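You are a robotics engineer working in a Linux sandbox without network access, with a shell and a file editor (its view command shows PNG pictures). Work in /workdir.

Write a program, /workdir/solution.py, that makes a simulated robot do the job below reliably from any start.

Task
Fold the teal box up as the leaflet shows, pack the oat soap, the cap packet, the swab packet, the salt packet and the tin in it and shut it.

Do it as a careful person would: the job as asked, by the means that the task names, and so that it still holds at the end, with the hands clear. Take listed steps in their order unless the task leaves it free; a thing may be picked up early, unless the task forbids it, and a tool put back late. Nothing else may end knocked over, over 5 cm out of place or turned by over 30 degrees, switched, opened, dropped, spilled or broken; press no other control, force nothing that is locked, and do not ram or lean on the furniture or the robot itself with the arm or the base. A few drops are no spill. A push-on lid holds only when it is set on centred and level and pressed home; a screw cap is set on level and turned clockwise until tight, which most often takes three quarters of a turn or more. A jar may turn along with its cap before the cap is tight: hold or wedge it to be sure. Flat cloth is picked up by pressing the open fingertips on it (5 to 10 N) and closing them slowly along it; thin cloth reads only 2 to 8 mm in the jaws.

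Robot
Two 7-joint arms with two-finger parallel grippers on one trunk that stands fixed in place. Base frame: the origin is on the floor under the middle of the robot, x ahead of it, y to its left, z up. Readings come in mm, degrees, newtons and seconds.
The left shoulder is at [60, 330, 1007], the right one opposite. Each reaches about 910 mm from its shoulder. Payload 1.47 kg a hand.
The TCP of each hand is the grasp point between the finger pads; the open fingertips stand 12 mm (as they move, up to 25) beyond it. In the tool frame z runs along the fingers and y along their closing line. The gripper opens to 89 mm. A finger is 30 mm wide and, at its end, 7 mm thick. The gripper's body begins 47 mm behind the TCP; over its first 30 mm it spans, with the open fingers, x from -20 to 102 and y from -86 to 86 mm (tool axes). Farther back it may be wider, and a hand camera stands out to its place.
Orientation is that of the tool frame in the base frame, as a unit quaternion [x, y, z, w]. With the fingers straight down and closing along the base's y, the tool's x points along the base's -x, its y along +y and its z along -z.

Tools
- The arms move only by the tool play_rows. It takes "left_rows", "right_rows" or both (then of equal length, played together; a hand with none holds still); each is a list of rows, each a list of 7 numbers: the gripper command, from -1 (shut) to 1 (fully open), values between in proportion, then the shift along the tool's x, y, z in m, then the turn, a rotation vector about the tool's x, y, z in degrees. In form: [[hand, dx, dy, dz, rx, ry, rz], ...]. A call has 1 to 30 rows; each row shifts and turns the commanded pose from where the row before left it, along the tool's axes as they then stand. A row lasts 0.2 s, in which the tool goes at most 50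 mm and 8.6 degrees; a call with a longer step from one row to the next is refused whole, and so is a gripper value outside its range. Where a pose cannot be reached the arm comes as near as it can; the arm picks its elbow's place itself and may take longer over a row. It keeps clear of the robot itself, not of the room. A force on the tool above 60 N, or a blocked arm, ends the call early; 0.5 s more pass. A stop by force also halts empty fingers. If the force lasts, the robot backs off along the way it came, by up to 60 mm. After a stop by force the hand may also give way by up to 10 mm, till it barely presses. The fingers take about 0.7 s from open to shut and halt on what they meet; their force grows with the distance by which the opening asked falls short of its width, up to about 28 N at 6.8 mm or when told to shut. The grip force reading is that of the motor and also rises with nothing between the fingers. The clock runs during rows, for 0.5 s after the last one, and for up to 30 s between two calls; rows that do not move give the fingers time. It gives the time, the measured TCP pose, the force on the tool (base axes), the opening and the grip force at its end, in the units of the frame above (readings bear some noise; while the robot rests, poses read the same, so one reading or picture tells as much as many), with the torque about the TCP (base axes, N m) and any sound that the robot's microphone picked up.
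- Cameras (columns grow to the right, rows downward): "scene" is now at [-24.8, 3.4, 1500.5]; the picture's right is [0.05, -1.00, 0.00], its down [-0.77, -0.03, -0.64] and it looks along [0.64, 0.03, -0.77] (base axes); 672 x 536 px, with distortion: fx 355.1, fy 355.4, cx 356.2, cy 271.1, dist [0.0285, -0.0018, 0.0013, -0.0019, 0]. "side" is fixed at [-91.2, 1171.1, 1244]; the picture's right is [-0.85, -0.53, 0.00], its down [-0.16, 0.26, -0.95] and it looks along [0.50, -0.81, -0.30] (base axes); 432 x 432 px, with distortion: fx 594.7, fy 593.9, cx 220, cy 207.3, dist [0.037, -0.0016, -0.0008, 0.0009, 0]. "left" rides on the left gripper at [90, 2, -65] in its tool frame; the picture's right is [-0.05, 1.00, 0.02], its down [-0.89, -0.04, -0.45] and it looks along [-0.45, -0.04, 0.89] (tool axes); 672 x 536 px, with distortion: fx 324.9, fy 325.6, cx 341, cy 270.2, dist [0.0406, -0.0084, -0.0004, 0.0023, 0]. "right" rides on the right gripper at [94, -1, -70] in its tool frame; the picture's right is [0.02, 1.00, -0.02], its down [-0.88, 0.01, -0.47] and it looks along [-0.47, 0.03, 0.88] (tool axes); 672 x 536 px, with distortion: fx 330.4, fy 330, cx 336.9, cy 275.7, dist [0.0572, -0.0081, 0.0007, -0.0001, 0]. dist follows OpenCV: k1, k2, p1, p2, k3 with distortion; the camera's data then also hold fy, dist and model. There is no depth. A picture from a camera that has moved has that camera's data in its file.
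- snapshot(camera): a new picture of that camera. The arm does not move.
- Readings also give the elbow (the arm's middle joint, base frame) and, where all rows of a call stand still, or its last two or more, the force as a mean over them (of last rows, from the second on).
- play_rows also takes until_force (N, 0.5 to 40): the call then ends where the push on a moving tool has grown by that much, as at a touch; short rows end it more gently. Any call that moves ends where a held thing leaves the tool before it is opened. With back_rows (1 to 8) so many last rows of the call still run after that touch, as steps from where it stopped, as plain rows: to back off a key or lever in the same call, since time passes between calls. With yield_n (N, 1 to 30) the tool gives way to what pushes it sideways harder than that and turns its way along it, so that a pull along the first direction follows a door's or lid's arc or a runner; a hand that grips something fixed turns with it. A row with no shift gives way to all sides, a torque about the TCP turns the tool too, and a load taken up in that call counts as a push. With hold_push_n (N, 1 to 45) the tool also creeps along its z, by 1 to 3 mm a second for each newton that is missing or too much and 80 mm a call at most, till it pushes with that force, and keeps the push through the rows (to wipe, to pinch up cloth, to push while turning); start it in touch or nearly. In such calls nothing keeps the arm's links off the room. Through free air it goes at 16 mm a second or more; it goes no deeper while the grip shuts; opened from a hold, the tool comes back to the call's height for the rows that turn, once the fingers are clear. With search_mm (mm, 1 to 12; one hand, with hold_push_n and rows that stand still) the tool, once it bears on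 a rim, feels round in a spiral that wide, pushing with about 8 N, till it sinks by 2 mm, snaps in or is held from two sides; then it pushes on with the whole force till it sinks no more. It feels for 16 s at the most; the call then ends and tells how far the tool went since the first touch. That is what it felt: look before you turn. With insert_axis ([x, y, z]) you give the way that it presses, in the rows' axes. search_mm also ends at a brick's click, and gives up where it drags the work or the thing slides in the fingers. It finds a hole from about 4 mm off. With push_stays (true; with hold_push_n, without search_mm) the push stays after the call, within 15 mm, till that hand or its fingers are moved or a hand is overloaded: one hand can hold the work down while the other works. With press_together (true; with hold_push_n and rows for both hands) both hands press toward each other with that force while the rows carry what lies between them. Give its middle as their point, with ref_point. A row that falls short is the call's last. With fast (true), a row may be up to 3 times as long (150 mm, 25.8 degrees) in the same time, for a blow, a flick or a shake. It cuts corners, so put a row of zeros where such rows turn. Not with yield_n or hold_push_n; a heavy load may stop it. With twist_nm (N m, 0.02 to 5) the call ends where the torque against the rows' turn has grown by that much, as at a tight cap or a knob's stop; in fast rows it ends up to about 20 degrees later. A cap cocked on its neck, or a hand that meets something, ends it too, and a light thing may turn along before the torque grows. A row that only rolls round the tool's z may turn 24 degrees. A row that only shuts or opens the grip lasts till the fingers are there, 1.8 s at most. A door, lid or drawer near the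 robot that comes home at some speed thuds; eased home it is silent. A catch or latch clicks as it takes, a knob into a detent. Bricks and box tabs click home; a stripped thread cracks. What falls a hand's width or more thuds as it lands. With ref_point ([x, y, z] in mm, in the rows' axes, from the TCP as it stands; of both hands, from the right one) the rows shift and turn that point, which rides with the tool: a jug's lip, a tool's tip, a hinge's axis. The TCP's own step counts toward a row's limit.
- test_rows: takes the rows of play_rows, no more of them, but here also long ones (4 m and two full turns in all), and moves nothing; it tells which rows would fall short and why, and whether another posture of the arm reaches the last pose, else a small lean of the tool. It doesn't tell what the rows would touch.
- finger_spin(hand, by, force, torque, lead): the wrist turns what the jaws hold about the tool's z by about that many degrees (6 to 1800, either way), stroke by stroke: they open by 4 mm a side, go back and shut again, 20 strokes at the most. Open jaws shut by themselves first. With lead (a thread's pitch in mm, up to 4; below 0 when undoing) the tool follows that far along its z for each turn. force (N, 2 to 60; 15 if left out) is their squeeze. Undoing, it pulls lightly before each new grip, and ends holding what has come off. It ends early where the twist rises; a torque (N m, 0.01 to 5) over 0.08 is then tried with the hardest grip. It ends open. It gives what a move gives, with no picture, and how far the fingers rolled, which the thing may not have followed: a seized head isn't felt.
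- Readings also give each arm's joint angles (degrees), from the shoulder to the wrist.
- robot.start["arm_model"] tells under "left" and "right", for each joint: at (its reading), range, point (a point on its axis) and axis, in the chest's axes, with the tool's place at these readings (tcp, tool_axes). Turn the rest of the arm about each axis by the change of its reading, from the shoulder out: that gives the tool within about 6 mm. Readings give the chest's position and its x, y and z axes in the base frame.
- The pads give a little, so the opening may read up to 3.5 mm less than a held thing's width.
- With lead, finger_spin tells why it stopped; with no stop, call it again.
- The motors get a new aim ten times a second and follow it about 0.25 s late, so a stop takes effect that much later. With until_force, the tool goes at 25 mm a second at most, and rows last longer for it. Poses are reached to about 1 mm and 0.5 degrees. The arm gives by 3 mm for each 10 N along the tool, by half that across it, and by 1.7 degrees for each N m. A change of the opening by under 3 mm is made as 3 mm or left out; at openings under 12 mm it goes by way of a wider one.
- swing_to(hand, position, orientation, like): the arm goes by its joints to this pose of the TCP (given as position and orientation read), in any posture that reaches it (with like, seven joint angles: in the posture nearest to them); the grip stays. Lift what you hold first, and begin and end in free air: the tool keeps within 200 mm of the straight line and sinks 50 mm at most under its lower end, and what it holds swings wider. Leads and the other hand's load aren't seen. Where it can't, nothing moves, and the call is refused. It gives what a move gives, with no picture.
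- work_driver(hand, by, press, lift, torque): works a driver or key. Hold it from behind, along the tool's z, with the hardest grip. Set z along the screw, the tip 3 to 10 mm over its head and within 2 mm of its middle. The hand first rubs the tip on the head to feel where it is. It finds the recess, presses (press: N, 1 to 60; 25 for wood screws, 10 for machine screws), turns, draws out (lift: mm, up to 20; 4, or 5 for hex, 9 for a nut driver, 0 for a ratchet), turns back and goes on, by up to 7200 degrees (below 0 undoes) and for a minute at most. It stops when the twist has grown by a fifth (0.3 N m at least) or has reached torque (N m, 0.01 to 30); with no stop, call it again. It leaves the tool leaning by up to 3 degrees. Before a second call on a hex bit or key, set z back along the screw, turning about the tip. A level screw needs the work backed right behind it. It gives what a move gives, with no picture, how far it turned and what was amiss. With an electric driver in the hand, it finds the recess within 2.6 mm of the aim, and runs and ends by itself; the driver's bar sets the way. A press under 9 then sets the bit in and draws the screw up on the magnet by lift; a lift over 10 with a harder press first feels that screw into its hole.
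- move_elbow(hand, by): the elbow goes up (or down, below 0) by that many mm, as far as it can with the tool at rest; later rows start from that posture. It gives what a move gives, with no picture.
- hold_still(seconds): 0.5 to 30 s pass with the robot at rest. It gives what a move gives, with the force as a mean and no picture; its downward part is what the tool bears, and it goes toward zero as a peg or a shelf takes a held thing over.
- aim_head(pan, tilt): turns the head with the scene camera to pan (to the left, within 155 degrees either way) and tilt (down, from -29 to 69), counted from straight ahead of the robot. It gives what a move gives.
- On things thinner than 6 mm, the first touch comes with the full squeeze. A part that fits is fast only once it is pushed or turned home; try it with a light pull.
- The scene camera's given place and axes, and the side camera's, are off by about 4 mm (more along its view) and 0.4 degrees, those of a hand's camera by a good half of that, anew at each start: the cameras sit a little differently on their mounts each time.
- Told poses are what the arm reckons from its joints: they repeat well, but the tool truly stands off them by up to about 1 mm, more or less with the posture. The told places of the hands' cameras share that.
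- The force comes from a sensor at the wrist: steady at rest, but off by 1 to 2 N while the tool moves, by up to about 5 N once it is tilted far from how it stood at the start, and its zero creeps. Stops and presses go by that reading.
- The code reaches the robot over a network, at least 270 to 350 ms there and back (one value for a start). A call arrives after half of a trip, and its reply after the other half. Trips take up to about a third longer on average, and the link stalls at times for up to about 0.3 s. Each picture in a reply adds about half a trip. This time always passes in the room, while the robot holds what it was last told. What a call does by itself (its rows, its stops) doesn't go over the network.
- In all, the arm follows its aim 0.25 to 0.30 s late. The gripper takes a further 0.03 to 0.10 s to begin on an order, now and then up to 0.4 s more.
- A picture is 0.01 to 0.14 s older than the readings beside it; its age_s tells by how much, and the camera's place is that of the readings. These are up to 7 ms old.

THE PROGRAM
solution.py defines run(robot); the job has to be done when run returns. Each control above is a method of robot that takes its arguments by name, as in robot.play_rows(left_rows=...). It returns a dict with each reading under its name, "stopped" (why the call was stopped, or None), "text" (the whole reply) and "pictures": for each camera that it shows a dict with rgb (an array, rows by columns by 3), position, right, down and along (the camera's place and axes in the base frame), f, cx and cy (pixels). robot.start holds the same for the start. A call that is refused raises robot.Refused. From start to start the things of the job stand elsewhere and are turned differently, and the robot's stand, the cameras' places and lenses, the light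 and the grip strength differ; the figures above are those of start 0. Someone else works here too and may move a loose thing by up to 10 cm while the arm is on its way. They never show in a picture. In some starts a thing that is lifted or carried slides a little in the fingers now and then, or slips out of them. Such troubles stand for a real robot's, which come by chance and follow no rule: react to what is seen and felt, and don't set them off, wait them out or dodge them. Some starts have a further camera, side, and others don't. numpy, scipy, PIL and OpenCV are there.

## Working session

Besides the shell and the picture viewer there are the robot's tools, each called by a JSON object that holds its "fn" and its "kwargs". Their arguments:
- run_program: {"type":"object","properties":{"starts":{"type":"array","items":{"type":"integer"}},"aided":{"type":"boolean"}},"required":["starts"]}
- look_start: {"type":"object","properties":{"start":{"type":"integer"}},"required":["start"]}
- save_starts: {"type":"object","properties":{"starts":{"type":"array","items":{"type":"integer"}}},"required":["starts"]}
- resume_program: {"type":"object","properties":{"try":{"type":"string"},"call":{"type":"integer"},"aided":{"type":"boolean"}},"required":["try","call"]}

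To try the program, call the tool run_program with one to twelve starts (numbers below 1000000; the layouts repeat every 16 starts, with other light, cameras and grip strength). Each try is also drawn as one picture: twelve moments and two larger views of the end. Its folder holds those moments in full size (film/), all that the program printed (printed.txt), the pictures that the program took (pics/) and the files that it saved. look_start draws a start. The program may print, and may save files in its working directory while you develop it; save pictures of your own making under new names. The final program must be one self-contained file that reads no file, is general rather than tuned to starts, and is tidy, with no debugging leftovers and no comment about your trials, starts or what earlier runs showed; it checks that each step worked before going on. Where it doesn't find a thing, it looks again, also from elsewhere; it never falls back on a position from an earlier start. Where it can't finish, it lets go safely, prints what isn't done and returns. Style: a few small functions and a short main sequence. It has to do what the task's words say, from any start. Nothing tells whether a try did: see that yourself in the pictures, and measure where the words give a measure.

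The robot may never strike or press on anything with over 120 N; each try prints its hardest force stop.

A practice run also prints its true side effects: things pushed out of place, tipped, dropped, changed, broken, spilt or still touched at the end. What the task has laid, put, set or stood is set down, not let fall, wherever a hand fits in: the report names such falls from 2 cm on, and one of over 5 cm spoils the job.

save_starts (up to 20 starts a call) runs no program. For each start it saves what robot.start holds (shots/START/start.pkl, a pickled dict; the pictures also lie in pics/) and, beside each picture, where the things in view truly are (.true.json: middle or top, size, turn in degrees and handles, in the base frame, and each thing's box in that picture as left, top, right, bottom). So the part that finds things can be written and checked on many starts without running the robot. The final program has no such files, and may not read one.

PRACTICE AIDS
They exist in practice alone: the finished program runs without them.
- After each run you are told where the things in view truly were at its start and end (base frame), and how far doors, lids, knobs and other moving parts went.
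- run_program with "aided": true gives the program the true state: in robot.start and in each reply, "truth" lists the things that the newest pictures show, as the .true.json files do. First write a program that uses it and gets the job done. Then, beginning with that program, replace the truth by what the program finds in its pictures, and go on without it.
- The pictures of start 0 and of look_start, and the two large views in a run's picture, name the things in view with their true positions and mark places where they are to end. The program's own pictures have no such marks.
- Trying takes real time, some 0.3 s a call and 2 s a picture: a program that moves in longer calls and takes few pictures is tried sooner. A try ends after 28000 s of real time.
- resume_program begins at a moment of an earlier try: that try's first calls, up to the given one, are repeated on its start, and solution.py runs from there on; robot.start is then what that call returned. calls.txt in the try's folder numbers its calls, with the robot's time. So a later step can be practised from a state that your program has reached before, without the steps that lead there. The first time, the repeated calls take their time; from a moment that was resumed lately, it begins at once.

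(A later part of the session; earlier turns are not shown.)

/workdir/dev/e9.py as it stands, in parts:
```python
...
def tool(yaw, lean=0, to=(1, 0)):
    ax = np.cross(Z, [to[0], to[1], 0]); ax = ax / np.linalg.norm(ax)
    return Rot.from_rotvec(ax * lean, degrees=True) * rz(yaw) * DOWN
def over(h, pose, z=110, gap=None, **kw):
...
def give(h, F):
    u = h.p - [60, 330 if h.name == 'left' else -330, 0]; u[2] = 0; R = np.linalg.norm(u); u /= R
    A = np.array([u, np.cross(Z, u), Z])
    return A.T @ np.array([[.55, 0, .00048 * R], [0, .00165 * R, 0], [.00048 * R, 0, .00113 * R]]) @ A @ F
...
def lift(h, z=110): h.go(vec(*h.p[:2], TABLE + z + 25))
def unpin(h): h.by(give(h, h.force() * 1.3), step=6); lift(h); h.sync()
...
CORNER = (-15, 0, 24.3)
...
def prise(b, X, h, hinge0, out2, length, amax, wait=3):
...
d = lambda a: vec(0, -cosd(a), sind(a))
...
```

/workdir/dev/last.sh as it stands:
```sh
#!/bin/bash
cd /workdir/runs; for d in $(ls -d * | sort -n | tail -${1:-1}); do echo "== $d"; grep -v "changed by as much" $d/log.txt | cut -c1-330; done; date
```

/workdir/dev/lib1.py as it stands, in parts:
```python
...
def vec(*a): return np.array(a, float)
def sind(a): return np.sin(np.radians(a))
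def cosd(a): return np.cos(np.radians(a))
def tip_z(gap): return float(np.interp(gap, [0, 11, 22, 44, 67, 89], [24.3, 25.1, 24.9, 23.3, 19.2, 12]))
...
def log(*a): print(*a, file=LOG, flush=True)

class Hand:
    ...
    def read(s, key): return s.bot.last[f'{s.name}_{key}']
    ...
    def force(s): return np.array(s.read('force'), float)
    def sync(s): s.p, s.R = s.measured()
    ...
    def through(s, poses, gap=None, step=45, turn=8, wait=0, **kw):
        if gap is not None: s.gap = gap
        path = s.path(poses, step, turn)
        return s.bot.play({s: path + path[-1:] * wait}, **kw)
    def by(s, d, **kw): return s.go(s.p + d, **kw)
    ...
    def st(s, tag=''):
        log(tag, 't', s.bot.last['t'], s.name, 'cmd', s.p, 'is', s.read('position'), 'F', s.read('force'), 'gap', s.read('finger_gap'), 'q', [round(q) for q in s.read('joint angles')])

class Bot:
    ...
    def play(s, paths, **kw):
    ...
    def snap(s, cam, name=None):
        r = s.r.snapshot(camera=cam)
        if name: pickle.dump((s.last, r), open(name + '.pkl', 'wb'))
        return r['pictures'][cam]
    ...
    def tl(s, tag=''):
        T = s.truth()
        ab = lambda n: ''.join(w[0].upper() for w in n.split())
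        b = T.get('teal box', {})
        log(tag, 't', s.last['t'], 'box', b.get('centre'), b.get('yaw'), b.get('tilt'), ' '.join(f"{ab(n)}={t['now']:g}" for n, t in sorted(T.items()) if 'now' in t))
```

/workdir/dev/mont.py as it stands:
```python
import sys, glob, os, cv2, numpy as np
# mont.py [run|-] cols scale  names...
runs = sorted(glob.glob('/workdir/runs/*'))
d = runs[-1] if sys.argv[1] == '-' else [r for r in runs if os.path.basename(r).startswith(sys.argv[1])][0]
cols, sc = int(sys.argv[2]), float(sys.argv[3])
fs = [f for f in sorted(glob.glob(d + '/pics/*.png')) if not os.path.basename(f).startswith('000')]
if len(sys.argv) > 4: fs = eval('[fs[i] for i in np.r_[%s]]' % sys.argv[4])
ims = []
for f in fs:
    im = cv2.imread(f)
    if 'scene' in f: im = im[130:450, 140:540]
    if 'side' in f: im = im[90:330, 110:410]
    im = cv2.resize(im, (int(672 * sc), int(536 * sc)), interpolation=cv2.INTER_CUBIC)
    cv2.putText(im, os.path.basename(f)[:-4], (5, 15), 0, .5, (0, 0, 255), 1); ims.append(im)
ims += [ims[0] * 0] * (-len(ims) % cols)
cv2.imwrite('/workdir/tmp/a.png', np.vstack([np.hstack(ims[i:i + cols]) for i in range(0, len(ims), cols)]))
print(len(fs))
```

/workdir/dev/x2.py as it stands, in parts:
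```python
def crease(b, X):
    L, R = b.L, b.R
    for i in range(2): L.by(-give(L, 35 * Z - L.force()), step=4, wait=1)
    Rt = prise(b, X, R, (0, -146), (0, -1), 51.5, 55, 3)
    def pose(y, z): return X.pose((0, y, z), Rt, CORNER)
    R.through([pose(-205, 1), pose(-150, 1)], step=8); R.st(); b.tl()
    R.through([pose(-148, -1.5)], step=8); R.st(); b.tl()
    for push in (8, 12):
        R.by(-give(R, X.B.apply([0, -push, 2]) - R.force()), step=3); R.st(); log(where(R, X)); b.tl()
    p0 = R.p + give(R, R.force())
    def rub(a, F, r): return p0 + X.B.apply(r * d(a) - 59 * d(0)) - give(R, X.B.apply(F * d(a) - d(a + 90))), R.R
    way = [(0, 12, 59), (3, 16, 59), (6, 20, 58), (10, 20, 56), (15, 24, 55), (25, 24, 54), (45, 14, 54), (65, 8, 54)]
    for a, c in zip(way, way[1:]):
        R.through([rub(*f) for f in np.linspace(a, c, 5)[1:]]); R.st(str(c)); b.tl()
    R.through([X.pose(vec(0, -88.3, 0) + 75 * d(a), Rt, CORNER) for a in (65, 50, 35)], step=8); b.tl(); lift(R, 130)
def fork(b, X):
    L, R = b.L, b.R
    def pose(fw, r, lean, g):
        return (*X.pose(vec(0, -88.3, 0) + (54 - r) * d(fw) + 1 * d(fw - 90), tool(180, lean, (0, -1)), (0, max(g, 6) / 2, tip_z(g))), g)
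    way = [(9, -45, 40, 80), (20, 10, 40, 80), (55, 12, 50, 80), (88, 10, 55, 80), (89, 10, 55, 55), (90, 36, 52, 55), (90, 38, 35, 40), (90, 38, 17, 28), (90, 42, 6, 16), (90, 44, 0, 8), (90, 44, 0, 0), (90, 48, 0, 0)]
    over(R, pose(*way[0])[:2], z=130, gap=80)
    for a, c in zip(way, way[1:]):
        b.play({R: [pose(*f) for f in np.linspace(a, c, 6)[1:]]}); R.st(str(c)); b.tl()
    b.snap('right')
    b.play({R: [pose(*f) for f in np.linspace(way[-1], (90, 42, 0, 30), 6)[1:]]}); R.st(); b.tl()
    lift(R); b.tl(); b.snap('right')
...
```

View /workdir/runs/039_start12/film.png

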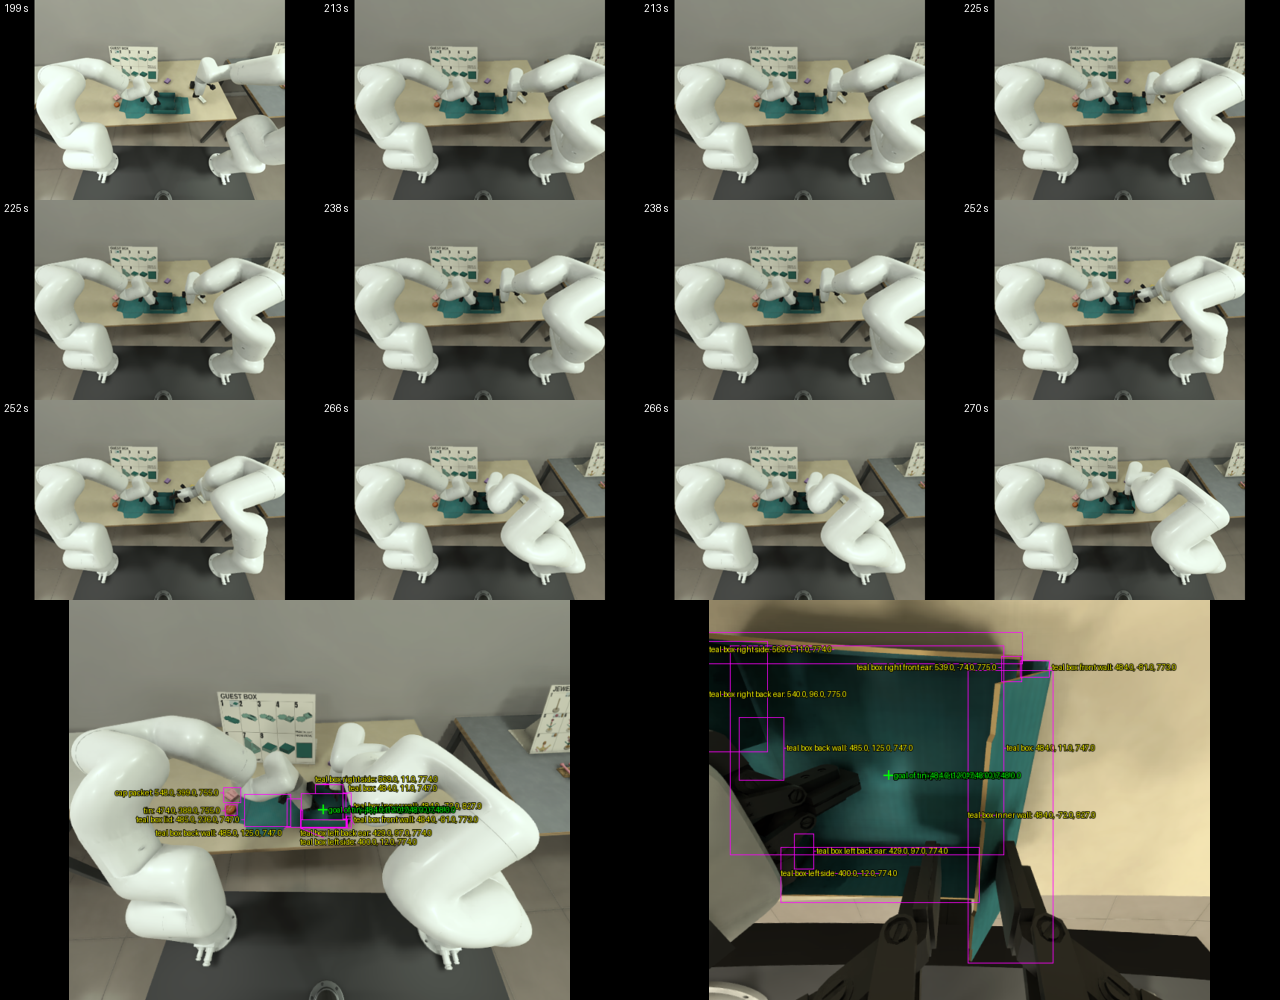

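```bash
cd /workdir
python3 - <<'EOF'
s=open('dev/x2.py').read()
new='''def crease(b, X):
    L, R = b.L, b.R
    Rt = prise(b, X, R, (0, -146), (0, -1), 51.5, 66, 3)
    def pose(y, z, lean): return X.pose((0, y, z), tool(90, lean, (0, -1)), CORNER)
    pol = lambda a, r, lean: (round(-88.3 - r * cosd(a)), round(r * sind(a)), lean)
    way = [(-210, 13, 24), (-172, 13, 24), pol(25, 80, 28), pol(50, 78, 28), pol(75, 76, 28), (-81, 74, 25), (-74, 66, 15), (-72, 59, 4)]
    R.through([pose(*way[0])], step=6)
    for a, c in zip(way, way[1:]):
        R.through([pose(*f) for f in np.linspace(a, c, 5)[1:]]); R.st(str(c)); b.tl()
    for F in (10, 17, 24):
        R.by(-give(R, X.B.apply([0, -F * .15, F]) - R.force()), step=3); R.st(); b.tl()
    unpin(R); b.tl(); lift(R, 130)
'''
s=new+s[s.index('def fork'):]
s=s.replace("way = [(9, -45, 40, 80), (20, 10, 40, 80), (55, 12, 50, 80), (88, 10, 55, 80), (89, 10, 55, 55), (90, 36, 52, 55),","way = [(30, 0, 40, 80), (55, 12, 45, 80), (88, 12, 45, 80), (89, 14, 45, 55), (90, 34, 45, 52),")
open('dev/x2.py','w').write(s)
EOF
cat dev/lib1.py dev/e9.py dev/x2.py > solution.py
```

```text
(no output)
```

{"fn": "resume_program", "kwargs": {"try": "027_start12", "call": 71, "aided": true}}

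```text
start 12: the program ran to its end; ended at 263 s after 34 calls; force stops 0; side effects: guest box is still touched; picture: runs/040_start12/film.png
truly, at the start (base frame, mm): teal box middle [436.0, -2.0, 747.0], turned 2.0 degrees; oat soap middle [665.0, -271.0, 756.0], turned 60.0 degrees; teal box inside top [436.0, -1.0, 748.0], turned 2.0 degrees; cap packet middle [547.0, 392.0, 755.0], turned 48.0 degrees; swab packet middle [532.0, -316.0, 755.0], turned 29.0 degrees; salt packet middle [751.0, -38.0, 755.0], turned 144.0 degrees; tin middle [474.0, 375.0, 755.0], turned 161.0 degrees; teal box inner wall middle [440.0, -175.0, 747.0], turned to -0.0 degrees (shut 90.0, open 0.0); teal box right front ear middle [549.0, -113.0, 747.0], turned to -0.0 degrees (shut 90.0, open 0.0); teal box wall top middle [440.0, -146.0, 747.0], turned to -0.0 degrees (shut 90.0, open 0.0); teal box front wall middle [439.0, -116.0, 747.0], turned to -0.0 degrees (shut 90.0, open 0.0); teal box lid middle [430.0, 222.0, 747.0], turned to 0.0 degrees (shut 90.0, open 0.0); teal box back wall middle [433.0, 112.0, 747.0], turned to -0.0 degrees (shut 90.0, open 0.0); teal box left lid wing middle [328.0, 224.0, 747.0], turned to 0.0 degrees (shut 90.0, open 0.0); teal box right lid wing middle [531.0, 229.0, 747.0], turned to 0.0 degrees (shut 90.0, open 0.0); teal box right side middle [546.0, 1.0, 747.0], turned to -0.0 degrees (shut 90.0, open 0.0)
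truly, at the end (base frame, mm): teal box middle [480.0, -12.0, 747.0], turned -3.0 degrees; oat soap middle [665.0, -271.0, 756.0], turned 60.0 degrees; teal box inside top [480.0, -10.0, 748.0], turned -3.0 degrees; cap packet middle [547.0, 392.0, 755.0], turned 48.0 degrees; swab packet middle [532.0, -316.0, 755.0], turned 29.0 degrees; salt packet middle [751.0, -38.0, 755.0], turned 144.0 degrees; tin middle [474.0, 375.0, 755.0], turned 161.0 degrees; teal box left back ear middle [429.0, 76.0, 774.0], turned to 88.0 degrees (shut 90.0, open 0.0); teal box right back ear middle [539.0, 71.0, 774.0], turned to 88.7 degrees (shut 90.0, open 0.0); teal box back wall middle [485.0, 102.0, 748.0], turned to 1.9 degrees (shut 90.0, open 0.0); teal box inner wall middle [474.0, -135.0, 816.0], turned to 51.2 degrees (shut 90.0, open 0.0); teal box left side middle [396.0, -8.0, 774.0], turned to 89.7 degrees (shut 90.0, open 0.0); teal box right side middle [564.0, -15.0, 774.0], turned to 87.9 degrees (shut 90.0, open 0.0); teal box wall top middle [474.0, -138.0, 788.0], turned to 1.4 degrees (shut 90.0, open 0.0); teal box right front ear middle [531.0, -100.0, 775.0], turned to 88.4 degrees (shut 90.0, open 0.0); teal box front wall middle [475.0, -117.0, 766.0], turned to 46.3 degrees (shut 90.0, open 0.0)
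truly, parts that move: teal box inner wall turns from 90 (shut) to 0 (open) degrees: -0 at the start, -0 to 114.2 on the way, 51.2 at the end; teal box right front ear turns from 90 (shut) to 0 (open) degrees: -0 at the start, -0 to 152.6 on the way, 88.4 at the end; teal box wall top turns from 90 (shut) to 0 (open) degrees: -0 at the start, -7.3 to 12.9 on the way, 1.4 at the end; teal box front wall turns from 90 (shut) to 0 (open) degrees: -0 at the start, -0 to 86.4 on the way, 46.3 at the end; teal box lid turns from 90 (shut) to 0 (open) degrees: 0 at the start, 0 to 0 on the way, 0 at the end; teal box back wall turns from 90 (shut) to 0 (open) degrees: -0 at the start, -0 to 1.9 on the way, 1.9 at the end; teal box left lid wing turns from 90 (shut) to 0 (open) degrees: 0 at the start, 0 to 0 on the way, 0 at the end; teal box right lid wing turns from 90 (shut) to 0 (open) degrees: 0 at the start, 0 to 0 on the way, 0 at the end
```

```bash
cd /workdir && dev/last.sh | sed 's/ q .*//; s/ [LR]BE=[0-9.]*//g; s/box .* BW=0//' ; python3 dev/mont.py - 2 1
```

```text
== 040_start12
  engage [-1.5 -2.5 -1.5] [-0.4 -5.8  2.8]
  engage [-1.4 -2.3 -1.5] [ -1.5 -11.6   6.5]
70 t 209.9 right cmd [ 476.6 -187.7  814.9] is [475.7, -187.9, 816.4] F [1.1, -1.9, 1.0] gap 0.0
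 t 209.9  FW=-0 IW=56.2 LFE=88.1 LS=90.1 RS=88.4 WT=12
let go t 212.3  FW=0.1 IW=25.9 LFE=88.1 LS=90.1 RS=88.4 WT=-0.1
(-172, 13, 24) t 215.9 right cmd [ 478.6 -202.6  776.1] is [477.9, -202.5, 777.1] F [0.0, -1.1, 0.3] gap 0.0
 t 215.9  FW=2.6 IW=38.4 LFE=88.1 LS=90.1 RS=88.4 WT=5.3
(-161, 34, 28) t 217.6 right cmd [ 478.8 -192.6  795.4] is [478.2, -192.1, 795.9] F [-0.2, -0.6, -0.5] gap 0.0
 t 217.6  FW=13.1 IW=39.4 LFE=88.1 LS=90.1 RS=88.4 WT=6.2
(-138, 60, 28) t 220.3 right cmd [ 479.2 -169.6  821.4] is [477.8, -169.7, 821.2] F [0.4, -0.9, 0.0] gap 0.0
 t 220.3  FW=34.3 IW=44.9 LFE=88.1 LS=90.1 RS=88.4 WT=8.3
(-108, 73, 28) t 222.0 right cmd [ 479.7 -139.6  834.4] is [478.5, -139.3, 834.8] F [-0.7, -1.3, 1.0] gap 0.0
 t 222.0  FW=57 IW=49.9 LFE=88.1 LS=89.8 RFE=88.6 WT=10.5
(-81, 74, 25) t 223.7 right cmd [ 480.2 -111.8  836.7] is [478.7, -111.5, 836.8] F [0.1, -0.7, 1.7] gap 0.0
 t 223.7  FW=77.2 IW=52.4 LFE=89 LS=89.7 RFE=88.7 WT=10.8
(-74, 66, 15) t 225.3 right cmd [ 480.3 -101.8  832.6] is [479.5, -101.7, 834.1] F [0.0, -0.3, 2.4] gap 0.0
 t 225.3  FW=80.1 IW=65.2 LFE=89.2 LS=89.7 RFE=88.9 WT=12.9
(-72, 59, 4) t 227.0 right cmd [480.5 -95.6 829.2] is [479.5, -96.0, 830.1] F [0.2, -0.4, 2.6] gap 0.0
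 t 227.0  FW=79.7 IW=83.3 LFE=89.1 LS=89.7 RFE=88.9 WT=12.7
 t 228.3 right cmd [479.  -95.7 825.3] is [479.4, -96.0, 829.8] F [0.2, -1.4, 9.1] gap 0.0
 t 228.3  FW=79.7 IW=84.1 LFE=89.1 LS=89.7 RFE=88.9 WT=12.7
 t 229.6 right cmd [477.4 -95.8 821.2] is [479.4, -95.7, 829.6] F [-1.6, -2.9, 17.2] gap 0.0
 t 229.6  FW=79.9 IW=84.3 LFE=89.2 LS=89.7 RFE=88.9 WT=12.7
 t 230.8 right cmd [475.1 -95.9 817.3] is [479.3, -95.3, 830.1] F [-0.5, -3.7, 22.6] gap 0.0
 t 230.8  FW=80.4 IW=84 LFE=89.2 LS=89.7 RFE=88.9 WT=12.7
 t 233.6  FW=43.7 IW=47 LFE=88.2 LS=89.7 RS=88.3 WT=1.2
=== done crease 234.7
(55, 12, 45, 80) t 241.0 right cmd [ 480.3 -102.5  819.7] is [481.0, -102.6, 819.4] F [-0.3, -0.5, 0.0] gap 80.0
 t 241.0  FW=54.2 IW=46.9 LFE=88.1 LS=89.7 RFE=88.7 WT=1.2
(88, 12, 45, 80) t 242.9 right cmd [480.7 -80.  827.8] is [480.8, -80.0, 827.6] F [0.7, -1.3, 0.9] gap 80.0
 t 242.9  FW=86.4 IW=46.9 LFE=89.4 LS=89.6 RFE=89.4 WT=1.2
(89, 14, 45, 55) t 244.8 right cmd [480.5 -92.6 821.5] is [480.7, -96.9, 823.1] F [-4.5, -6.9, 7.9] gap 60.8
 t 244.8  FW=77 IW=71.9 LFE=89 LS=89.6 RFE=88.7 WT=-6.2
(90, 34, 45, 52) t 247.2 right cmd [480.5 -93.4 800.9] is [481.9, -101.3, 801.7] F [-2.7, -11.6, 6.0] gap 55.6
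 t 247.2  FW=59.7 IW=101.8 LFE=88.1 LS=89.6 RFE=88.7 WT=3.2
(90, 38, 35, 40) t 249.1 right cmd [480.5 -93.4 793.8] is [482.0, -100.4, 798.1] F [-4.6, -10.8, 13.1] gap 48.8
 t 249.1  FW=56.6 IW=114.2 LFE=95.1 LS=90.2 RFE=96.8 WT=2.1
(90, 38, 17, 28) t 251.0 right cmd [480.6 -90.1 790.5] is [482.2, -91.4, 795.2] F [-3.1, -4.3, 9.3] gap 50.4
 t 251.0  FW=64.2 IW=114 LFE=150.3 LS=91.5 RFE=151.6 WT=1.1
(90, 42, 6, 16) t 252.9 right cmd [480.5 -90.9 784.7] is [482.3, -90.8, 789.5] F [-3.0, -1.6, 10.1] gap 56.0
 t 252.9  FW=64.6 IW=111.4 LFE=151.4 LS=91.5 RFE=152.6 WT=3.8
(90, 44, 0, 8) t 254.8 right cmd [480.5 -92.3 781.9] is [482.3, -91.7, 785.3] F [-1.8, -0.4, 8.5] gap 59.6
 t 254.8  FW=64.7 IW=111.4 LFE=150.6 LS=91.4 RFE=151.8 WT=3.8
(90, 44, 0, 0) t 256.6 right cmd [480.5 -93.3 781.3] is [482.1, -92.7, 784.1] F [-0.4, -0.2, 5.4] gap 60.4
 t 256.6  FW=63.7 IW=111.3 LFE=125.8 LS=90.6 RFE=127.9 WT=3.8
(90, 48, 0, 0) t 258.5 right cmd [480.5 -93.3 777.3] is [482.2, -94.5, 778.6] F [0.3, -2.3, 3.8] gap 61.2
 t 258.5  FW=63.1 IW=113.3 LFE=90 LS=90.3 RFE=95.4 WT=1.7
 t 260.9 right cmd [480.7 -81.3 783.3] is [481.4, -82.1, 785.3] F [-0.7, -2.2, 5.0] gap 48.8
 t 260.9  FW=81.4 IW=76 LFE=89.3 LS=90.1 RFE=89 WT=-7.3
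   !! stopped in row 3 (right hand): the held thing left the tool; the commanded pose is now the measured one
 t 262.6 box [479.0, -11.0, 747.0] -3.0 0 BW=1.9 FW=46.3 IW=51.2 LS=89.7 RFE=88.4 RS=87.9 WT=1.4
=== done fork 262.6
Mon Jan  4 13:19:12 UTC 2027
2
```

```bash
cd /workdir && python3 - <<'EOF'
s=open('dev/x2.py').read()
s=s.replace("pol(25, 80, 28), pol(50, 78, 28), pol(75, 76, 28), (-81, 74, 25), (-74, 66, 15), (-72, 59, 4)]","pol(25, 80, 28), pol(50, 72, 28), pol(75, 66, 28), (-85, 65, 25), (-77, 63, 20), (-72, 59, 10), (-70, 55, 4)]")
s=s.replace("-F * .15","-F * .25")
open('dev/x2.py','w').write(s)
EOF
cat dev/lib1.py dev/e9.py dev/x2.py > solution.py
```

```text
(no output)
```

{"fn": "resume_program", "kwargs": {"try": "027_start12", "call": 71, "aided": true}}

```text
start 12: the program ran to its end; ended at 264 s after 35 calls; force stops 1, the hardest at 62 N; side effects: guest box is still touched; guest box inner is still touched; picture: runs/041_start12/film.png
truly, at the start (base frame, mm): teal box middle [436.0, -2.0, 747.0], turned 2.0 degrees; oat soap middle [665.0, -271.0, 756.0], turned 60.0 degrees; teal box inside top [436.0, -1.0, 748.0], turned 2.0 degrees; cap packet middle [547.0, 392.0, 755.0], turned 48.0 degrees; swab packet middle [532.0, -316.0, 755.0], turned 29.0 degrees; salt packet middle [751.0, -38.0, 755.0], turned 144.0 degrees; tin middle [474.0, 375.0, 755.0], turned 161.0 degrees; teal box inner wall middle [440.0, -175.0, 747.0], turned to -0.0 degrees (shut 90.0, open 0.0); teal box right front ear middle [549.0, -113.0, 747.0], turned to -0.0 degrees (shut 90.0, open 0.0); teal box wall top middle [440.0, -146.0, 747.0], turned to -0.0 degrees (shut 90.0, open 0.0); teal box front wall middle [439.0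, -116.0, 747.0], turned to -0.0 degrees (shut 90.0, open 0.0); teal box lid middle [430.0, 222.0, 747.0], turned to 0.0 degrees (shut 90.0, open 0.0); teal box back wall middle [433.0, 112.0, 747.0], turned to -0.0 degrees (shut 90.0, open 0.0); teal box left lid wing middle [328.0, 224.0, 747.0], turned to 0.0 degrees (shut 90.0, open 0.0); teal box right lid wing middle [531.0, 229.0, 747.0], turned to 0.0 degrees (shut 90.0, open 0.0); teal box right side middle [546.0, 1.0, 747.0], turned to -0.0 degrees (shut 90.0, open 0.0)
truly, at the end (base frame, mm): teal box middle [477.0, -4.0, 747.0], turned -2.0 degrees; oat soap middle [665.0, -271.0, 756.0], turned 60.0 degrees; teal box inside top [477.0, -2.0, 748.0], turned -2.0 degrees; cap packet middle [547.0, 392.0, 755.0], turned 48.0 degrees; swab packet middle [532.0, -316.0, 755.0], turned 29.0 degrees; salt packet middle [751.0, -38.0, 755.0], turned 144.0 degrees; tin middle [474.0, 375.0, 755.0], turned 161.0 degrees; teal box inner wall middle [474.0, -106.0, 797.0], turned to 109.9 degrees (shut 90.0, open 0.0); teal box wall top middle [474.0, -130.0, 787.0], turned to 7.2 degrees (shut 90.0, open 0.0); teal box right back ear middle [535.0, 80.0, 774.0], turned to 89.2 degrees (shut 90.0, open 0.0); teal box front wall middle [474.0, -110.0, 766.0], turned to 45.2 degrees (shut 90.0, open 0.0); teal box left back ear middle [425.0, 83.0, 774.0], turned to 88.5 degrees (shut 90.0, open 0.0); teal box back wall middle [481.0, 111.0, 747.0], turned to 0.0 degrees (shut 90.0, open 0.0); teal box right front ear middle [530.0, -88.0, 774.0], turned to 93.8 degrees (shut 90.0, open 0.0); teal box left front ear middle [421.0, -85.0, 774.0], turned to 93.6 degrees (shut 90.0, open 0.0); teal box right side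 middle [562.0, -6.0, 774.0], turned to 88.4 degrees (shut 90.0, open 0.0)
truly, parts that move: teal box inner wall turns from 90 (shut) to 0 (open) degrees: -0 at the start, -0 to 115.3 on the way, 109.9 at the end; teal box right front ear turns from 90 (shut) to 0 (open) degrees: -0 at the start, -0 to 158.9 on the way, 93.8 at the end; teal box wall top turns from 90 (shut) to 0 (open) degrees: -0 at the start, -6.1 to 12.7 on the way, 7.2 at the end; teal box front wall turns from 90 (shut) to 0 (open) degrees: -0 at the start, -0 to 88.3 on the way, 45.2 at the end; teal box lid turns from 90 (shut) to 0 (open) degrees: 0 at the start, 0 to 0 on the way, 0 at the end; teal box back wall turns from 90 (shut) to 0 (open) degrees: -0 at the start, -0 to -0 on the way, 0 at the end; teal box left lid wing turns from 90 (shut) to 0 (open) degrees: 0 at the start, 0 to 0 on the way, 0 at the end; teal box right lid wing turns from 90 (shut) to 0 (open) degrees: 0 at the start, 0 to 0 on the way, 0 at the end
```

```bash
cd /workdir && dev/last.sh | sed 's/ q .*//; s/ [LR]BE=[0-9.]*//g; s/box .* BW=0//' ; python3 dev/mont.py - 2 1
```

```text
== 041_start12
  engage [-1.5 -2.5 -1.5] [-0.4 -5.8  2.8]
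  engage [-1.4 -2.3 -1.5] [ -1.5 -11.6   6.5]
70 t 209.9 right cmd [ 476.6 -187.7  814.9] is [475.7, -187.9, 816.4] F [1.1, -1.9, 1.0] gap 0.0
 t 209.9  FW=-0 IW=56.2 LFE=88.1 LS=90.1 RS=88.4 WT=12
let go t 212.3  FW=0.1 IW=25.9 LFE=88.1 LS=90.1 RS=88.4 WT=-0.1
(-172, 13, 24) t 215.9 right cmd [ 478.6 -202.6  776.1] is [477.9, -202.5, 777.1] F [0.0, -1.1, 0.3] gap 0.0
 t 215.9  FW=2.6 IW=38.4 LFE=88.1 LS=90.1 RS=88.4 WT=5.3
(-161, 34, 28) t 217.6 right cmd [ 478.8 -192.6  795.4] is [478.2, -192.1, 795.9] F [-0.2, -0.6, -0.5] gap 0.0
 t 217.6  FW=13.1 IW=39.4 LFE=88.1 LS=90.1 RS=88.4 WT=6.2
(-135, 55, 28) t 219.3 right cmd [ 479.2 -166.6  816.4] is [478.4, -167.0, 817.9] F [-0.9, -2.3, 1.0] gap 0.0
 t 219.3  FW=30.2 IW=55.5 LFE=88.1 LS=90.1 RS=88.4 WT=12
(-105, 64, 28) t 220.9 right cmd [ 479.7 -136.6  825.4] is [479.1, -137.0, 827.2] F [0.1, -1.6, 1.3] gap 0.0
 t 220.9  FW=51.5 IW=70.5 LFE=88.1 LS=90.1 RFE=88.6 WT=12.7
(-85, 65, 25) t 222.6 right cmd [ 480.1 -115.8  827.7] is [479.1, -115.5, 829.7] F [-1.2, -0.8, 1.6] gap 0.0
 t 222.6  FW=68.6 IW=73.8 LFE=88.6 LS=89.7 RFE=88.6 WT=11.7
(-77, 63, 20) t 224.3 right cmd [ 480.3 -106.4  827.7] is [479.2, -106.4, 831.3] F [-1.1, -1.3, 4.7] gap 0.0
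 t 224.3  FW=75.4 IW=73.5 LFE=88.9 LS=89.7 RFE=88.6 WT=11.3
(-72, 59, 10) t 226.0 right cmd [480.4 -98.  827.3] is [479.4, -98.0, 831.1] F [-1.7, -1.3, 5.7] gap 0.0
 t 226.0  FW=79 IW=79.8 LFE=89.1 LS=89.7 RFE=88.8 WT=11.3
(-70, 55, 4) t 227.6 right cmd [480.5 -93.6 825.2] is [479.8, -92.5, 830.6] F [-1.7, -0.9, 7.7] gap 0.0
 t 227.6  FW=81.6 IW=83.2 LFE=89.2 LS=89.7 RFE=89 WT=11.3
 t 228.7 right cmd [478.8 -92.6 823.8] is [479.6, -91.7, 830.6] F [-0.3, -1.3, 11.0] gap 0.0
 t 228.7  FW=82.5 IW=82.5 LFE=89.3 LS=89.7 RFE=89.1 WT=11.3
 t 230.0 right cmd [477.2 -91.  820.8] is [479.4, -89.6, 830.5] F [-1.3, -1.6, 16.8] gap 0.0
 t 230.0  FW=84.5 IW=80.7 LFE=89.4 LS=89.7 RFE=89.2 WT=11.3
 t 231.3 right cmd [474.6 -88.5 817.2] is [479.4, -86.4, 830.8] F [2.0, -0.7, 20.2] gap 0.0
 t 231.3  FW=87.7 IW=77.5 LFE=89.5 LS=89.7 RFE=89.5 WT=11.3
 t 234.0  FW=47.7 IW=45.8 LS=89.7 RFE=88.7 RS=88.3 WT=1.3
=== done crease 235.1
(55, 12, 45, 80) t 241.5 right cmd [ 480.3 -102.5  819.7] is [480.8, -102.7, 819.4] F [0.0, -0.2, 0.0] gap 80.0
 t 241.5  FW=54 IW=45.7 LFE=88.1 LS=89.7 RFE=88.7 WT=1.3
(88, 12, 45, 80) t 243.4 right cmd [480.7 -80.  827.8] is [481.3, -80.1, 827.7] F [1.1, -1.2, -0.7] gap 80.0
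 t 243.4  FW=86.1 IW=45.7 LFE=89.4 LS=89.6 RFE=89.3 WT=1.3
(89, 14, 45, 55) t 245.3 right cmd [480.5 -92.6 821.5] is [481.2, -96.3, 823.3] F [-2.9, -6.6, 7.2] gap 60.8
 t 245.3  FW=77.8 IW=69.6 LFE=89 LS=89.6 RFE=88.8 WT=-6.1
(90, 34, 45, 52) t 247.7 right cmd [480.5 -93.4 800.9] is [482.2, -101.3, 801.9] F [-1.5, -10.9, 4.7] gap 56.0
 t 247.7  FW=59.7 IW=100.8 LFE=88.1 LS=89.6 RFE=88.7 WT=3
(90, 38, 35, 40) t 250.2 right cmd [480.5 -93.4 793.8] is [482.1, -100.4, 798.0] F [-4.3, -11.2, 11.6] gap 48.4
 t 250.2  FW=56 IW=115.3 LFE=106.3 LS=90.2 RFE=107.3 WT=1.3
(90, 38, 17, 28) t 252.1 right cmd [480.6 -90.1 790.5] is [482.5, -91.4, 795.4] F [-2.8, -5.2, 10.2] gap 50.4
 t 252.1  FW=64.4 IW=114.2 LFE=158.1 LS=91.5 RFE=158.4 WT=1
(90, 42, 6, 16) t 254.0 right cmd [480.5 -90.9 784.7] is [482.5, -90.4, 789.8] F [-2.4, -1.7, 10.7] gap 55.2
 t 254.0  FW=64.7 IW=111.5 LFE=158.6 LS=91.5 RFE=158.9 WT=3.7
(90, 44, 0, 8) t 255.9 right cmd [480.5 -92.3 781.9] is [482.2, -91.4, 786.3] F [-1.2, -0.3, 8.8] gap 59.2
 t 255.9  FW=64.8 IW=111.4 LFE=158.1 LS=91.4 RFE=158.3 WT=3.7
(90, 44, 0, 0) t 257.8 right cmd [480.5 -93.3 781.3] is [482.4, -92.2, 784.7] F [-0.1, -0.5, 6.4] gap 60.4
 t 257.8  FW=63.8 IW=111.4 LFE=139.7 LS=90.2 RFE=140.2 WT=3.8
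(90, 48, 0, 0) t 259.6 right cmd [480.5 -93.3 777.3] is [482.3, -94.2, 779.8] F [1.0, -2.5, 4.1] gap 61.2
 t 259.6  FW=62.8 IW=112.4 LFE=101.5 LS=89.5 RFE=108.1 WT=2.6
 t 262.0 right cmd [480.7 -81.3 783.3] is [482.0, -83.3, 786.0] F [-2.0, -3.6, 8.8] gap 50.0
 t 262.0  FW=79.6 IW=83.4 LFE=93.6 LS=89.5 RFE=93.8 WT=-1.8
   !! stops so far: 1, the hardest at 62 N stopped in row 3 (left hand): the force on the tool passed its limit at 62 N (the readings are from after the stop); the commanded pose is now the measured one
 t 263.4 box [478.0, -4.0, 747.0] -1.0 0 BW=-0 FW=49.9 IW=104.3 LFE=94.2 RFE=94.4 RS=89.6 WT=5.6
=== done fork 263.4
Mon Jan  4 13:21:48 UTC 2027
2
```

```bash
cd /workdir && grep -n "22[5-9]\.\|230\." runs/040*/calls.txt; python3 - <<'EOF'
s=open('dev/x2.py').read()
new='''def crease(b, X):
    L, R = b.L, b.R
    R.by(-give(R, 20 * Z - R.force()), step=3); R.st(); b.tl()
    for i in range(7):
        R.by(X.B.apply([0, 3, -.5]), step=3); R.st(); b.tl()
    R.by(-give(R, 8 * Z), step=3); R.st(); b.tl()
    unpin(R); b.tl(); lift(R, 130)
'''
s=new+s[s.index('def fork'):]
open('dev/x2.py','w').write(s)
EOF
cat dev/lib1.py dev/e9.py dev/x2.py > solution.py
```

```text
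83:83 225.3 s play_rows
84:84 227.0 s play_rows
85:85 228.3 s play_rows
86:86 229.6 s play_rows
87:87 230.8 s play_rows
```

{"fn": "resume_program", "kwargs": {"try": "040_start12", "call": 84, "aided": true}}

```text
start 12: the program ran to its end; ended at 271 s after 27 calls; force stops 0; side effects: guest box is still touched; picture: runs/042_start12/film.png
truly, at the start (base frame, mm): teal box middle [436.0, -2.0, 747.0], turned 2.0 degrees; oat soap middle [665.0, -271.0, 756.0], turned 60.0 degrees; teal box inside top [436.0, -1.0, 748.0], turned 2.0 degrees; cap packet middle [547.0, 392.0, 755.0], turned 48.0 degrees; swab packet middle [532.0, -316.0, 755.0], turned 29.0 degrees; salt packet middle [751.0, -38.0, 755.0], turned 144.0 degrees; tin middle [474.0, 375.0, 755.0], turned 161.0 degrees; teal box inner wall middle [440.0, -175.0, 747.0], turned to -0.0 degrees (shut 90.0, open 0.0); teal box right front ear middle [549.0, -113.0, 747.0], turned to -0.0 degrees (shut 90.0, open 0.0); teal box wall top middle [440.0, -146.0, 747.0], turned to -0.0 degrees (shut 90.0, open 0.0); teal box front wall middle [439.0, -116.0, 747.0], turned to -0.0 degrees (shut 90.0, open 0.0); teal box lid middle [430.0, 222.0, 747.0], turned to 0.0 degrees (shut 90.0, open 0.0); teal box back wall middle [433.0, 112.0, 747.0], turned to -0.0 degrees (shut 90.0, open 0.0); teal box left lid wing middle [328.0, 224.0, 747.0], turned to 0.0 degrees (shut 90.0, open 0.0); teal box right lid wing middle [531.0, 229.0, 747.0], turned to 0.0 degrees (shut 90.0, open 0.0); teal box right side middle [546.0, 1.0, 747.0], turned to -0.0 degrees (shut 90.0, open 0.0)
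truly, at the end (base frame, mm): teal box middle [482.0, -8.0, 747.0], turned -1.0 degrees; oat soap middle [665.0, -271.0, 756.0], turned 60.0 degrees; teal box inside top [482.0, -7.0, 748.0], turned -1.0 degrees; cap packet middle [547.0, 392.0, 755.0], turned 48.0 degrees; swab packet middle [532.0, -316.0, 755.0], turned 29.0 degrees; salt packet middle [751.0, -38.0, 755.0], turned 144.0 degrees; tin middle [474.0, 375.0, 755.0], turned 161.0 degrees; teal box left back ear middle [428.0, 78.0, 774.0], turned to 88.8 degrees (shut 90.0, open 0.0); teal box right back ear middle [538.0, 76.0, 774.0], turned to 89.5 degrees (shut 90.0, open 0.0); teal box back wall middle [483.0, 106.0, 747.0], turned to 0.0 degrees (shut 90.0, open 0.0); teal box wall top middle [481.0, -93.0, 801.0], turned to 77.4 degrees (shut 90.0, open 0.0); teal box left side middle [398.0, -7.0, 774.0], turned to 89.0 degrees (shut 90.0, open 0.0); teal box right side middle [566.0, -9.0, 774.0], turned to 88.9 degrees (shut 90.0, open 0.0); teal box inner wall middle [481.0, -90.0, 775.0], turned to 101.7 degrees (shut 90.0, open 0.0); teal box front wall middle [481.0, -95.0, 774.0], turned to 89.6 degrees (shut 90.0, open 0.0); teal box right front ear middle [535.0, -93.0, 774.0], turned to 89.6 degrees (shut 90.0, open 0.0)
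truly, parts that move: teal box inner wall turns from 90 (shut) to 0 (open) degrees: -0 at the start, -0 to 104.8 on the way, 101.7 at the end; teal box right front ear turns from 90 (shut) to 0 (open) degrees: -0 at the start, -0 to 90.2 on the way, 89.6 at the end; teal box wall top turns from 90 (shut) to 0 (open) degrees: -0 at the start, -0.1 to 90.6 on the way, 77.4 at the end; teal box front wall turns from 90 (shut) to 0 (open) degrees: -0 at the start, -0 to 90.6 on the way, 89.6 at the end; teal box lid turns from 90 (shut) to 0 (open) degrees: 0 at the start, 0 to 0 on the way, 0 at the end; teal box back wall turns from 90 (shut) to 0 (open) degrees: -0 at the start, -0 to -0 on the way, 0 at the end; teal box left lid wing turns from 90 (shut) to 0 (open) degrees: 0 at the start, 0 to 0 on the way, 0 at the end; teal box right lid wing turns from 90 (shut) to 0 (open) degrees: 0 at the start, 0 to 0 on the way, 0 at the end
```

```bash
cd /workdir && dev/last.sh | sed 's/ q .*//; s/ [LR]BE=[0-9.]*//g; s/box .* BW=0//' ; python3 dev/mont.py - 2 1
```

```text
== 042_start12
 t 228.7 right cmd [476.3 -98.5 820.8] is [479.2, -97.4, 829.6] F [-2.5, -3.4, 19.3] gap 0.0
 t 228.7  FW=78.2 IW=85.3 LFE=89.1 LS=89.7 RFE=88.8 WT=13.6
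 t 229.9 right cmd [476.3 -95.5 820.3] is [479.4, -93.9, 830.2] F [-3.0, -2.9, 21.1] gap 0.0
 t 229.9  FW=81.7 IW=81.8 LFE=89.2 LS=89.7 RFE=89 WT=13.6
 t 231.2 right cmd [476.4 -92.5 819.8] is [479.5, -90.2, 830.6] F [-4.0, -1.7, 24.2] gap 0.0
 t 231.2  FW=85.5 IW=77.9 LFE=89.4 LS=89.7 RFE=89.3 WT=13.5
 t 232.5 right cmd [476.4 -89.5 819.3] is [479.4, -85.6, 830.6] F [-4.0, 0.1, 24.7] gap 0.0
 t 232.5  FW=89.9 IW=74.2 LFE=89.6 LS=89.7 RFE=89.6 WT=12.7
 t 233.7 right cmd [476.5 -86.5 818.8] is [479.5, -84.8, 830.4] F [-4.9, -3.0, 25.5] gap 0.0
 t 233.7  FW=90.5 IW=73.5 LFE=90.1 LS=89.7 RFE=90.1 WT=13.1
 t 235.0 right cmd [476.5 -83.5 818.3] is [479.6, -81.0, 826.8] F [-1.2, -0.9, 17.6] gap 0.0
 t 235.0  FW=90.5 IW=46.7 LFE=90.1 LS=89.7 RFE=90 WT=76.7
 t 236.3 right cmd [476.6 -80.5 817.8] is [479.7, -80.5, 826.3] F [-2.7, -4.5, 19.7] gap 0.0
 t 236.3  FW=90.5 IW=45.7 LFE=90.1 LS=89.7 RFE=90.1 WT=85.2
 t 237.6 right cmd [476.6 -77.5 817.3] is [479.9, -80.2, 826.0] F [-4.6, -9.0, 23.7] gap 0.0
 t 237.6  FW=90.6 IW=45.5 LFE=92.8 LS=89.7 RFE=90.2 WT=88.9
 t 238.8 right cmd [475.  -78.4 812.8] is [479.8, -80.1, 825.9] F [-4.9, -8.9, 30.6] gap 0.0
 t 238.8  FW=90.6 IW=45.5 LFE=92.6 LS=89.6 RFE=90.2 WT=90.6
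 t 242.0  FW=51.6 IW=45.7 LFE=88.1 LS=89.6 RS=88.4 WT=49.8
=== done crease 243.1
(55, 12, 45, 80) t 249.4 right cmd [ 480.3 -102.5  819.7] is [480.1, -102.4, 820.1] F [-0.1, 0.0, 0.0] gap 80.0
 t 249.4  FW=55.1 IW=45.7 LFE=88.1 LS=89.6 RFE=88.7 WT=49.7
(88, 12, 45, 80) t 251.3 right cmd [480.7 -80.  827.8] is [481.1, -79.9, 828.3] F [0.5, -0.7, 0.0] gap 80.0
 t 251.3  FW=86.3 IW=45.7 LFE=89.4 LS=89.5 RFE=89.4 WT=49.7
(89, 14, 45, 55) t 253.2 right cmd [480.5 -92.6 821.5] is [479.9, -93.3, 821.9] F [0.3, -0.7, 0.7] gap 55.2
 t 253.2  FW=86.6 IW=45.7 LFE=89.4 LS=89.5 RFE=89.4 WT=49.7
(90, 34, 45, 52) t 255.1 right cmd [480.5 -93.4 800.9] is [480.4, -93.6, 801.7] F [0.3, -1.6, 1.2] gap 52.8
 t 255.1  FW=84.7 IW=45.4 LFE=89.4 LS=89.5 RFE=89.2 WT=49.4
(90, 38, 35, 40) t 257.0 right cmd [480.5 -93.4 793.8] is [480.1, -93.6, 794.5] F [-0.4, -1.0, 1.8] gap 38.8
 t 257.0  FW=88 IW=57 LFE=89.5 LS=89.5 RFE=89.5 WT=66
(90, 38, 17, 28) t 259.4 right cmd [480.6 -90.1 790.5] is [480.5, -89.8, 790.7] F [-0.5, -0.2, 1.2] gap 28.4
 t 259.4  FW=88.2 IW=70.3 LFE=89.5 LS=89.5 RFE=89.5 WT=75.2
(90, 42, 6, 16) t 261.3 right cmd [480.5 -90.9 784.7] is [481.0, -91.3, 786.4] F [-0.2, -0.3, 2.5] gap 15.2
 t 261.3  FW=89.1 IW=81 LFE=89.6 LS=89.5 RFE=89.7 WT=86.5
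(90, 44, 0, 8) t 263.2 right cmd [480.5 -92.3 781.9] is [480.4, -89.7, 785.4] F [-1.1, 2.6, 6.2] gap 14.0
 t 263.2  FW=89.2 IW=86.5 LFE=89.6 LS=89.5 RFE=89.6 WT=83.3
(90, 44, 0, 0) t 265.1 right cmd [480.5 -93.3 781.3] is [480.6, -91.4, 785.3] F [-2.5, 1.2, 8.7] gap 10.0
 t 265.1  FW=89.5 IW=100.5 LFE=89.6 LS=89.5 RFE=89.6 WT=74.6
(90, 48, 0, 0) t 266.9 right cmd [480.5 -93.3 777.3] is [480.4, -92.9, 784.9] F [-7.0, -1.5, 18.7] gap 6.4
 t 266.9  FW=89.8 IW=104.8 LFE=89.6 LS=89 RFE=89.6 WT=75.5
 t 269.3 right cmd [480.7 -81.3 783.3] is [481.0, -81.5, 783.5] F [-0.1, -0.2, 0.2] gap 29.6
 t 269.3  FW=89.6 IW=102.1 LFE=89.6 LS=89 RFE=89.6 WT=77
 t 270.8  FW=89.6 IW=101.7 LS=89 RFE=89.6 RS=88.9 WT=77.4
=== done fork 270.8
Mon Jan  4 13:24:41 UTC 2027
2
```

View /workdir/tmp/a.png

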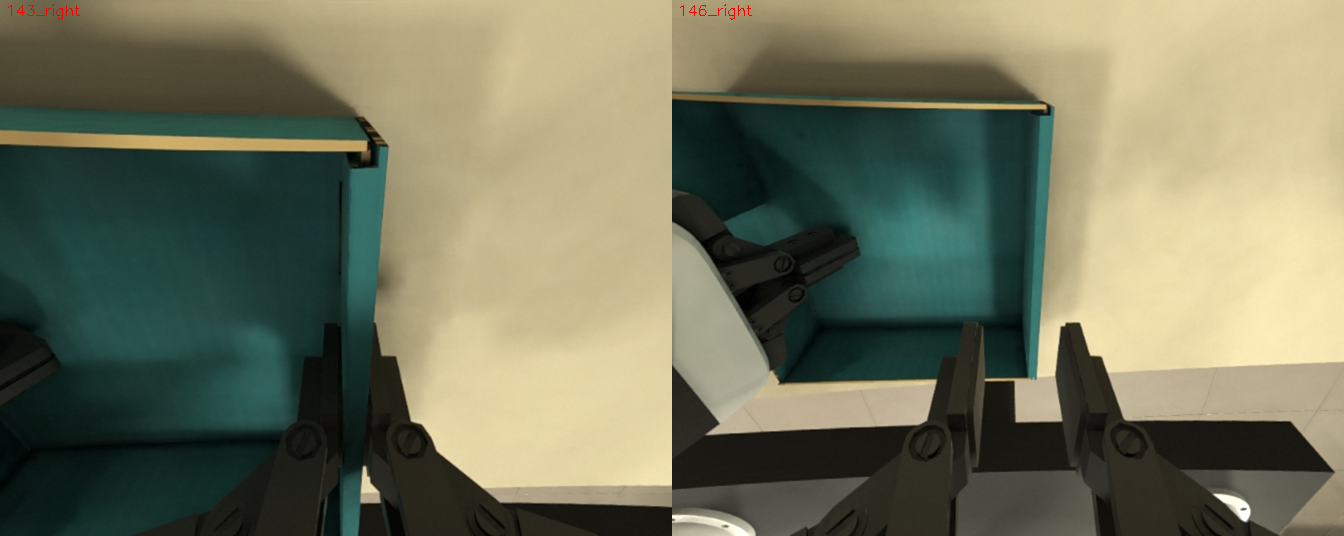

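```bash
cd /workdir && tail -16 runs/042*/calls.txt
```

```text
96 243.1 s play_rows
97 247.6 s play_rows
98 249.4 s play_rows
99 251.3 s play_rows
100 253.2 s play_rows
101 255.1 s play_rows
102 257.0 s play_rows
103 259.4 s play_rows
104 261.3 s play_rows
105 263.2 s play_rows
106 265.1 s play_rows
107 266.9 s play_rows
108 267.3 s snapshot
109 269.3 s play_rows
110 270.8 s play_rows
111 271.2 s snapshot
```

```bash
cd /workdir && cp dev/x2.py dev/latch042.py && cat > dev/x2.py <<'EOF'
def fork(b, X):
    L, R = b.L, b.R
    def pose(fw, r, lean, g):
        return (*X.pose(vec(0, -88.3, 0) + (54 - r) * d(fw) + 1 * d(fw - 90), tool(180, lean, (0, -1)), (0, max(g, 6) / 2, tip_z(g))), g)
    b.play({R: [pose(90, 44, 0, 16)]}); R.st(); b.tl()
    b.play({R: [pose(90, 44, 0, 0)]}); R.st(); b.tl(); log(b.last['text'])
    for i in range(3):
        R.by(Z * 0, wait=3); R.st(); b.tl(); log(R.read('grasp_force'))
    for dz in (2, 2, -4, -2, -2):
        R.by(Z * dz); R.st(); b.tl()
    b.play({R: [pose(90, 42, 0, 30)]}); R.st(); b.tl()
    lift(R); b.tl()
    over(R, X.pose((0, -86, 56), tool(180)), gap=0)
    for F in (10, 20, 30, 40):
        R.by(-give(R, F * Z - R.force()), step=3); R.st(); b.tl()
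    log(b.last['text'], b.last.keys())
    unpin(R); b.tl(); b.snap('right')
STAGES = (fork,)
EOF
cat dev/lib1.py dev/e9.py dev/x2.py > solution.py
```

```text
(no output)
```

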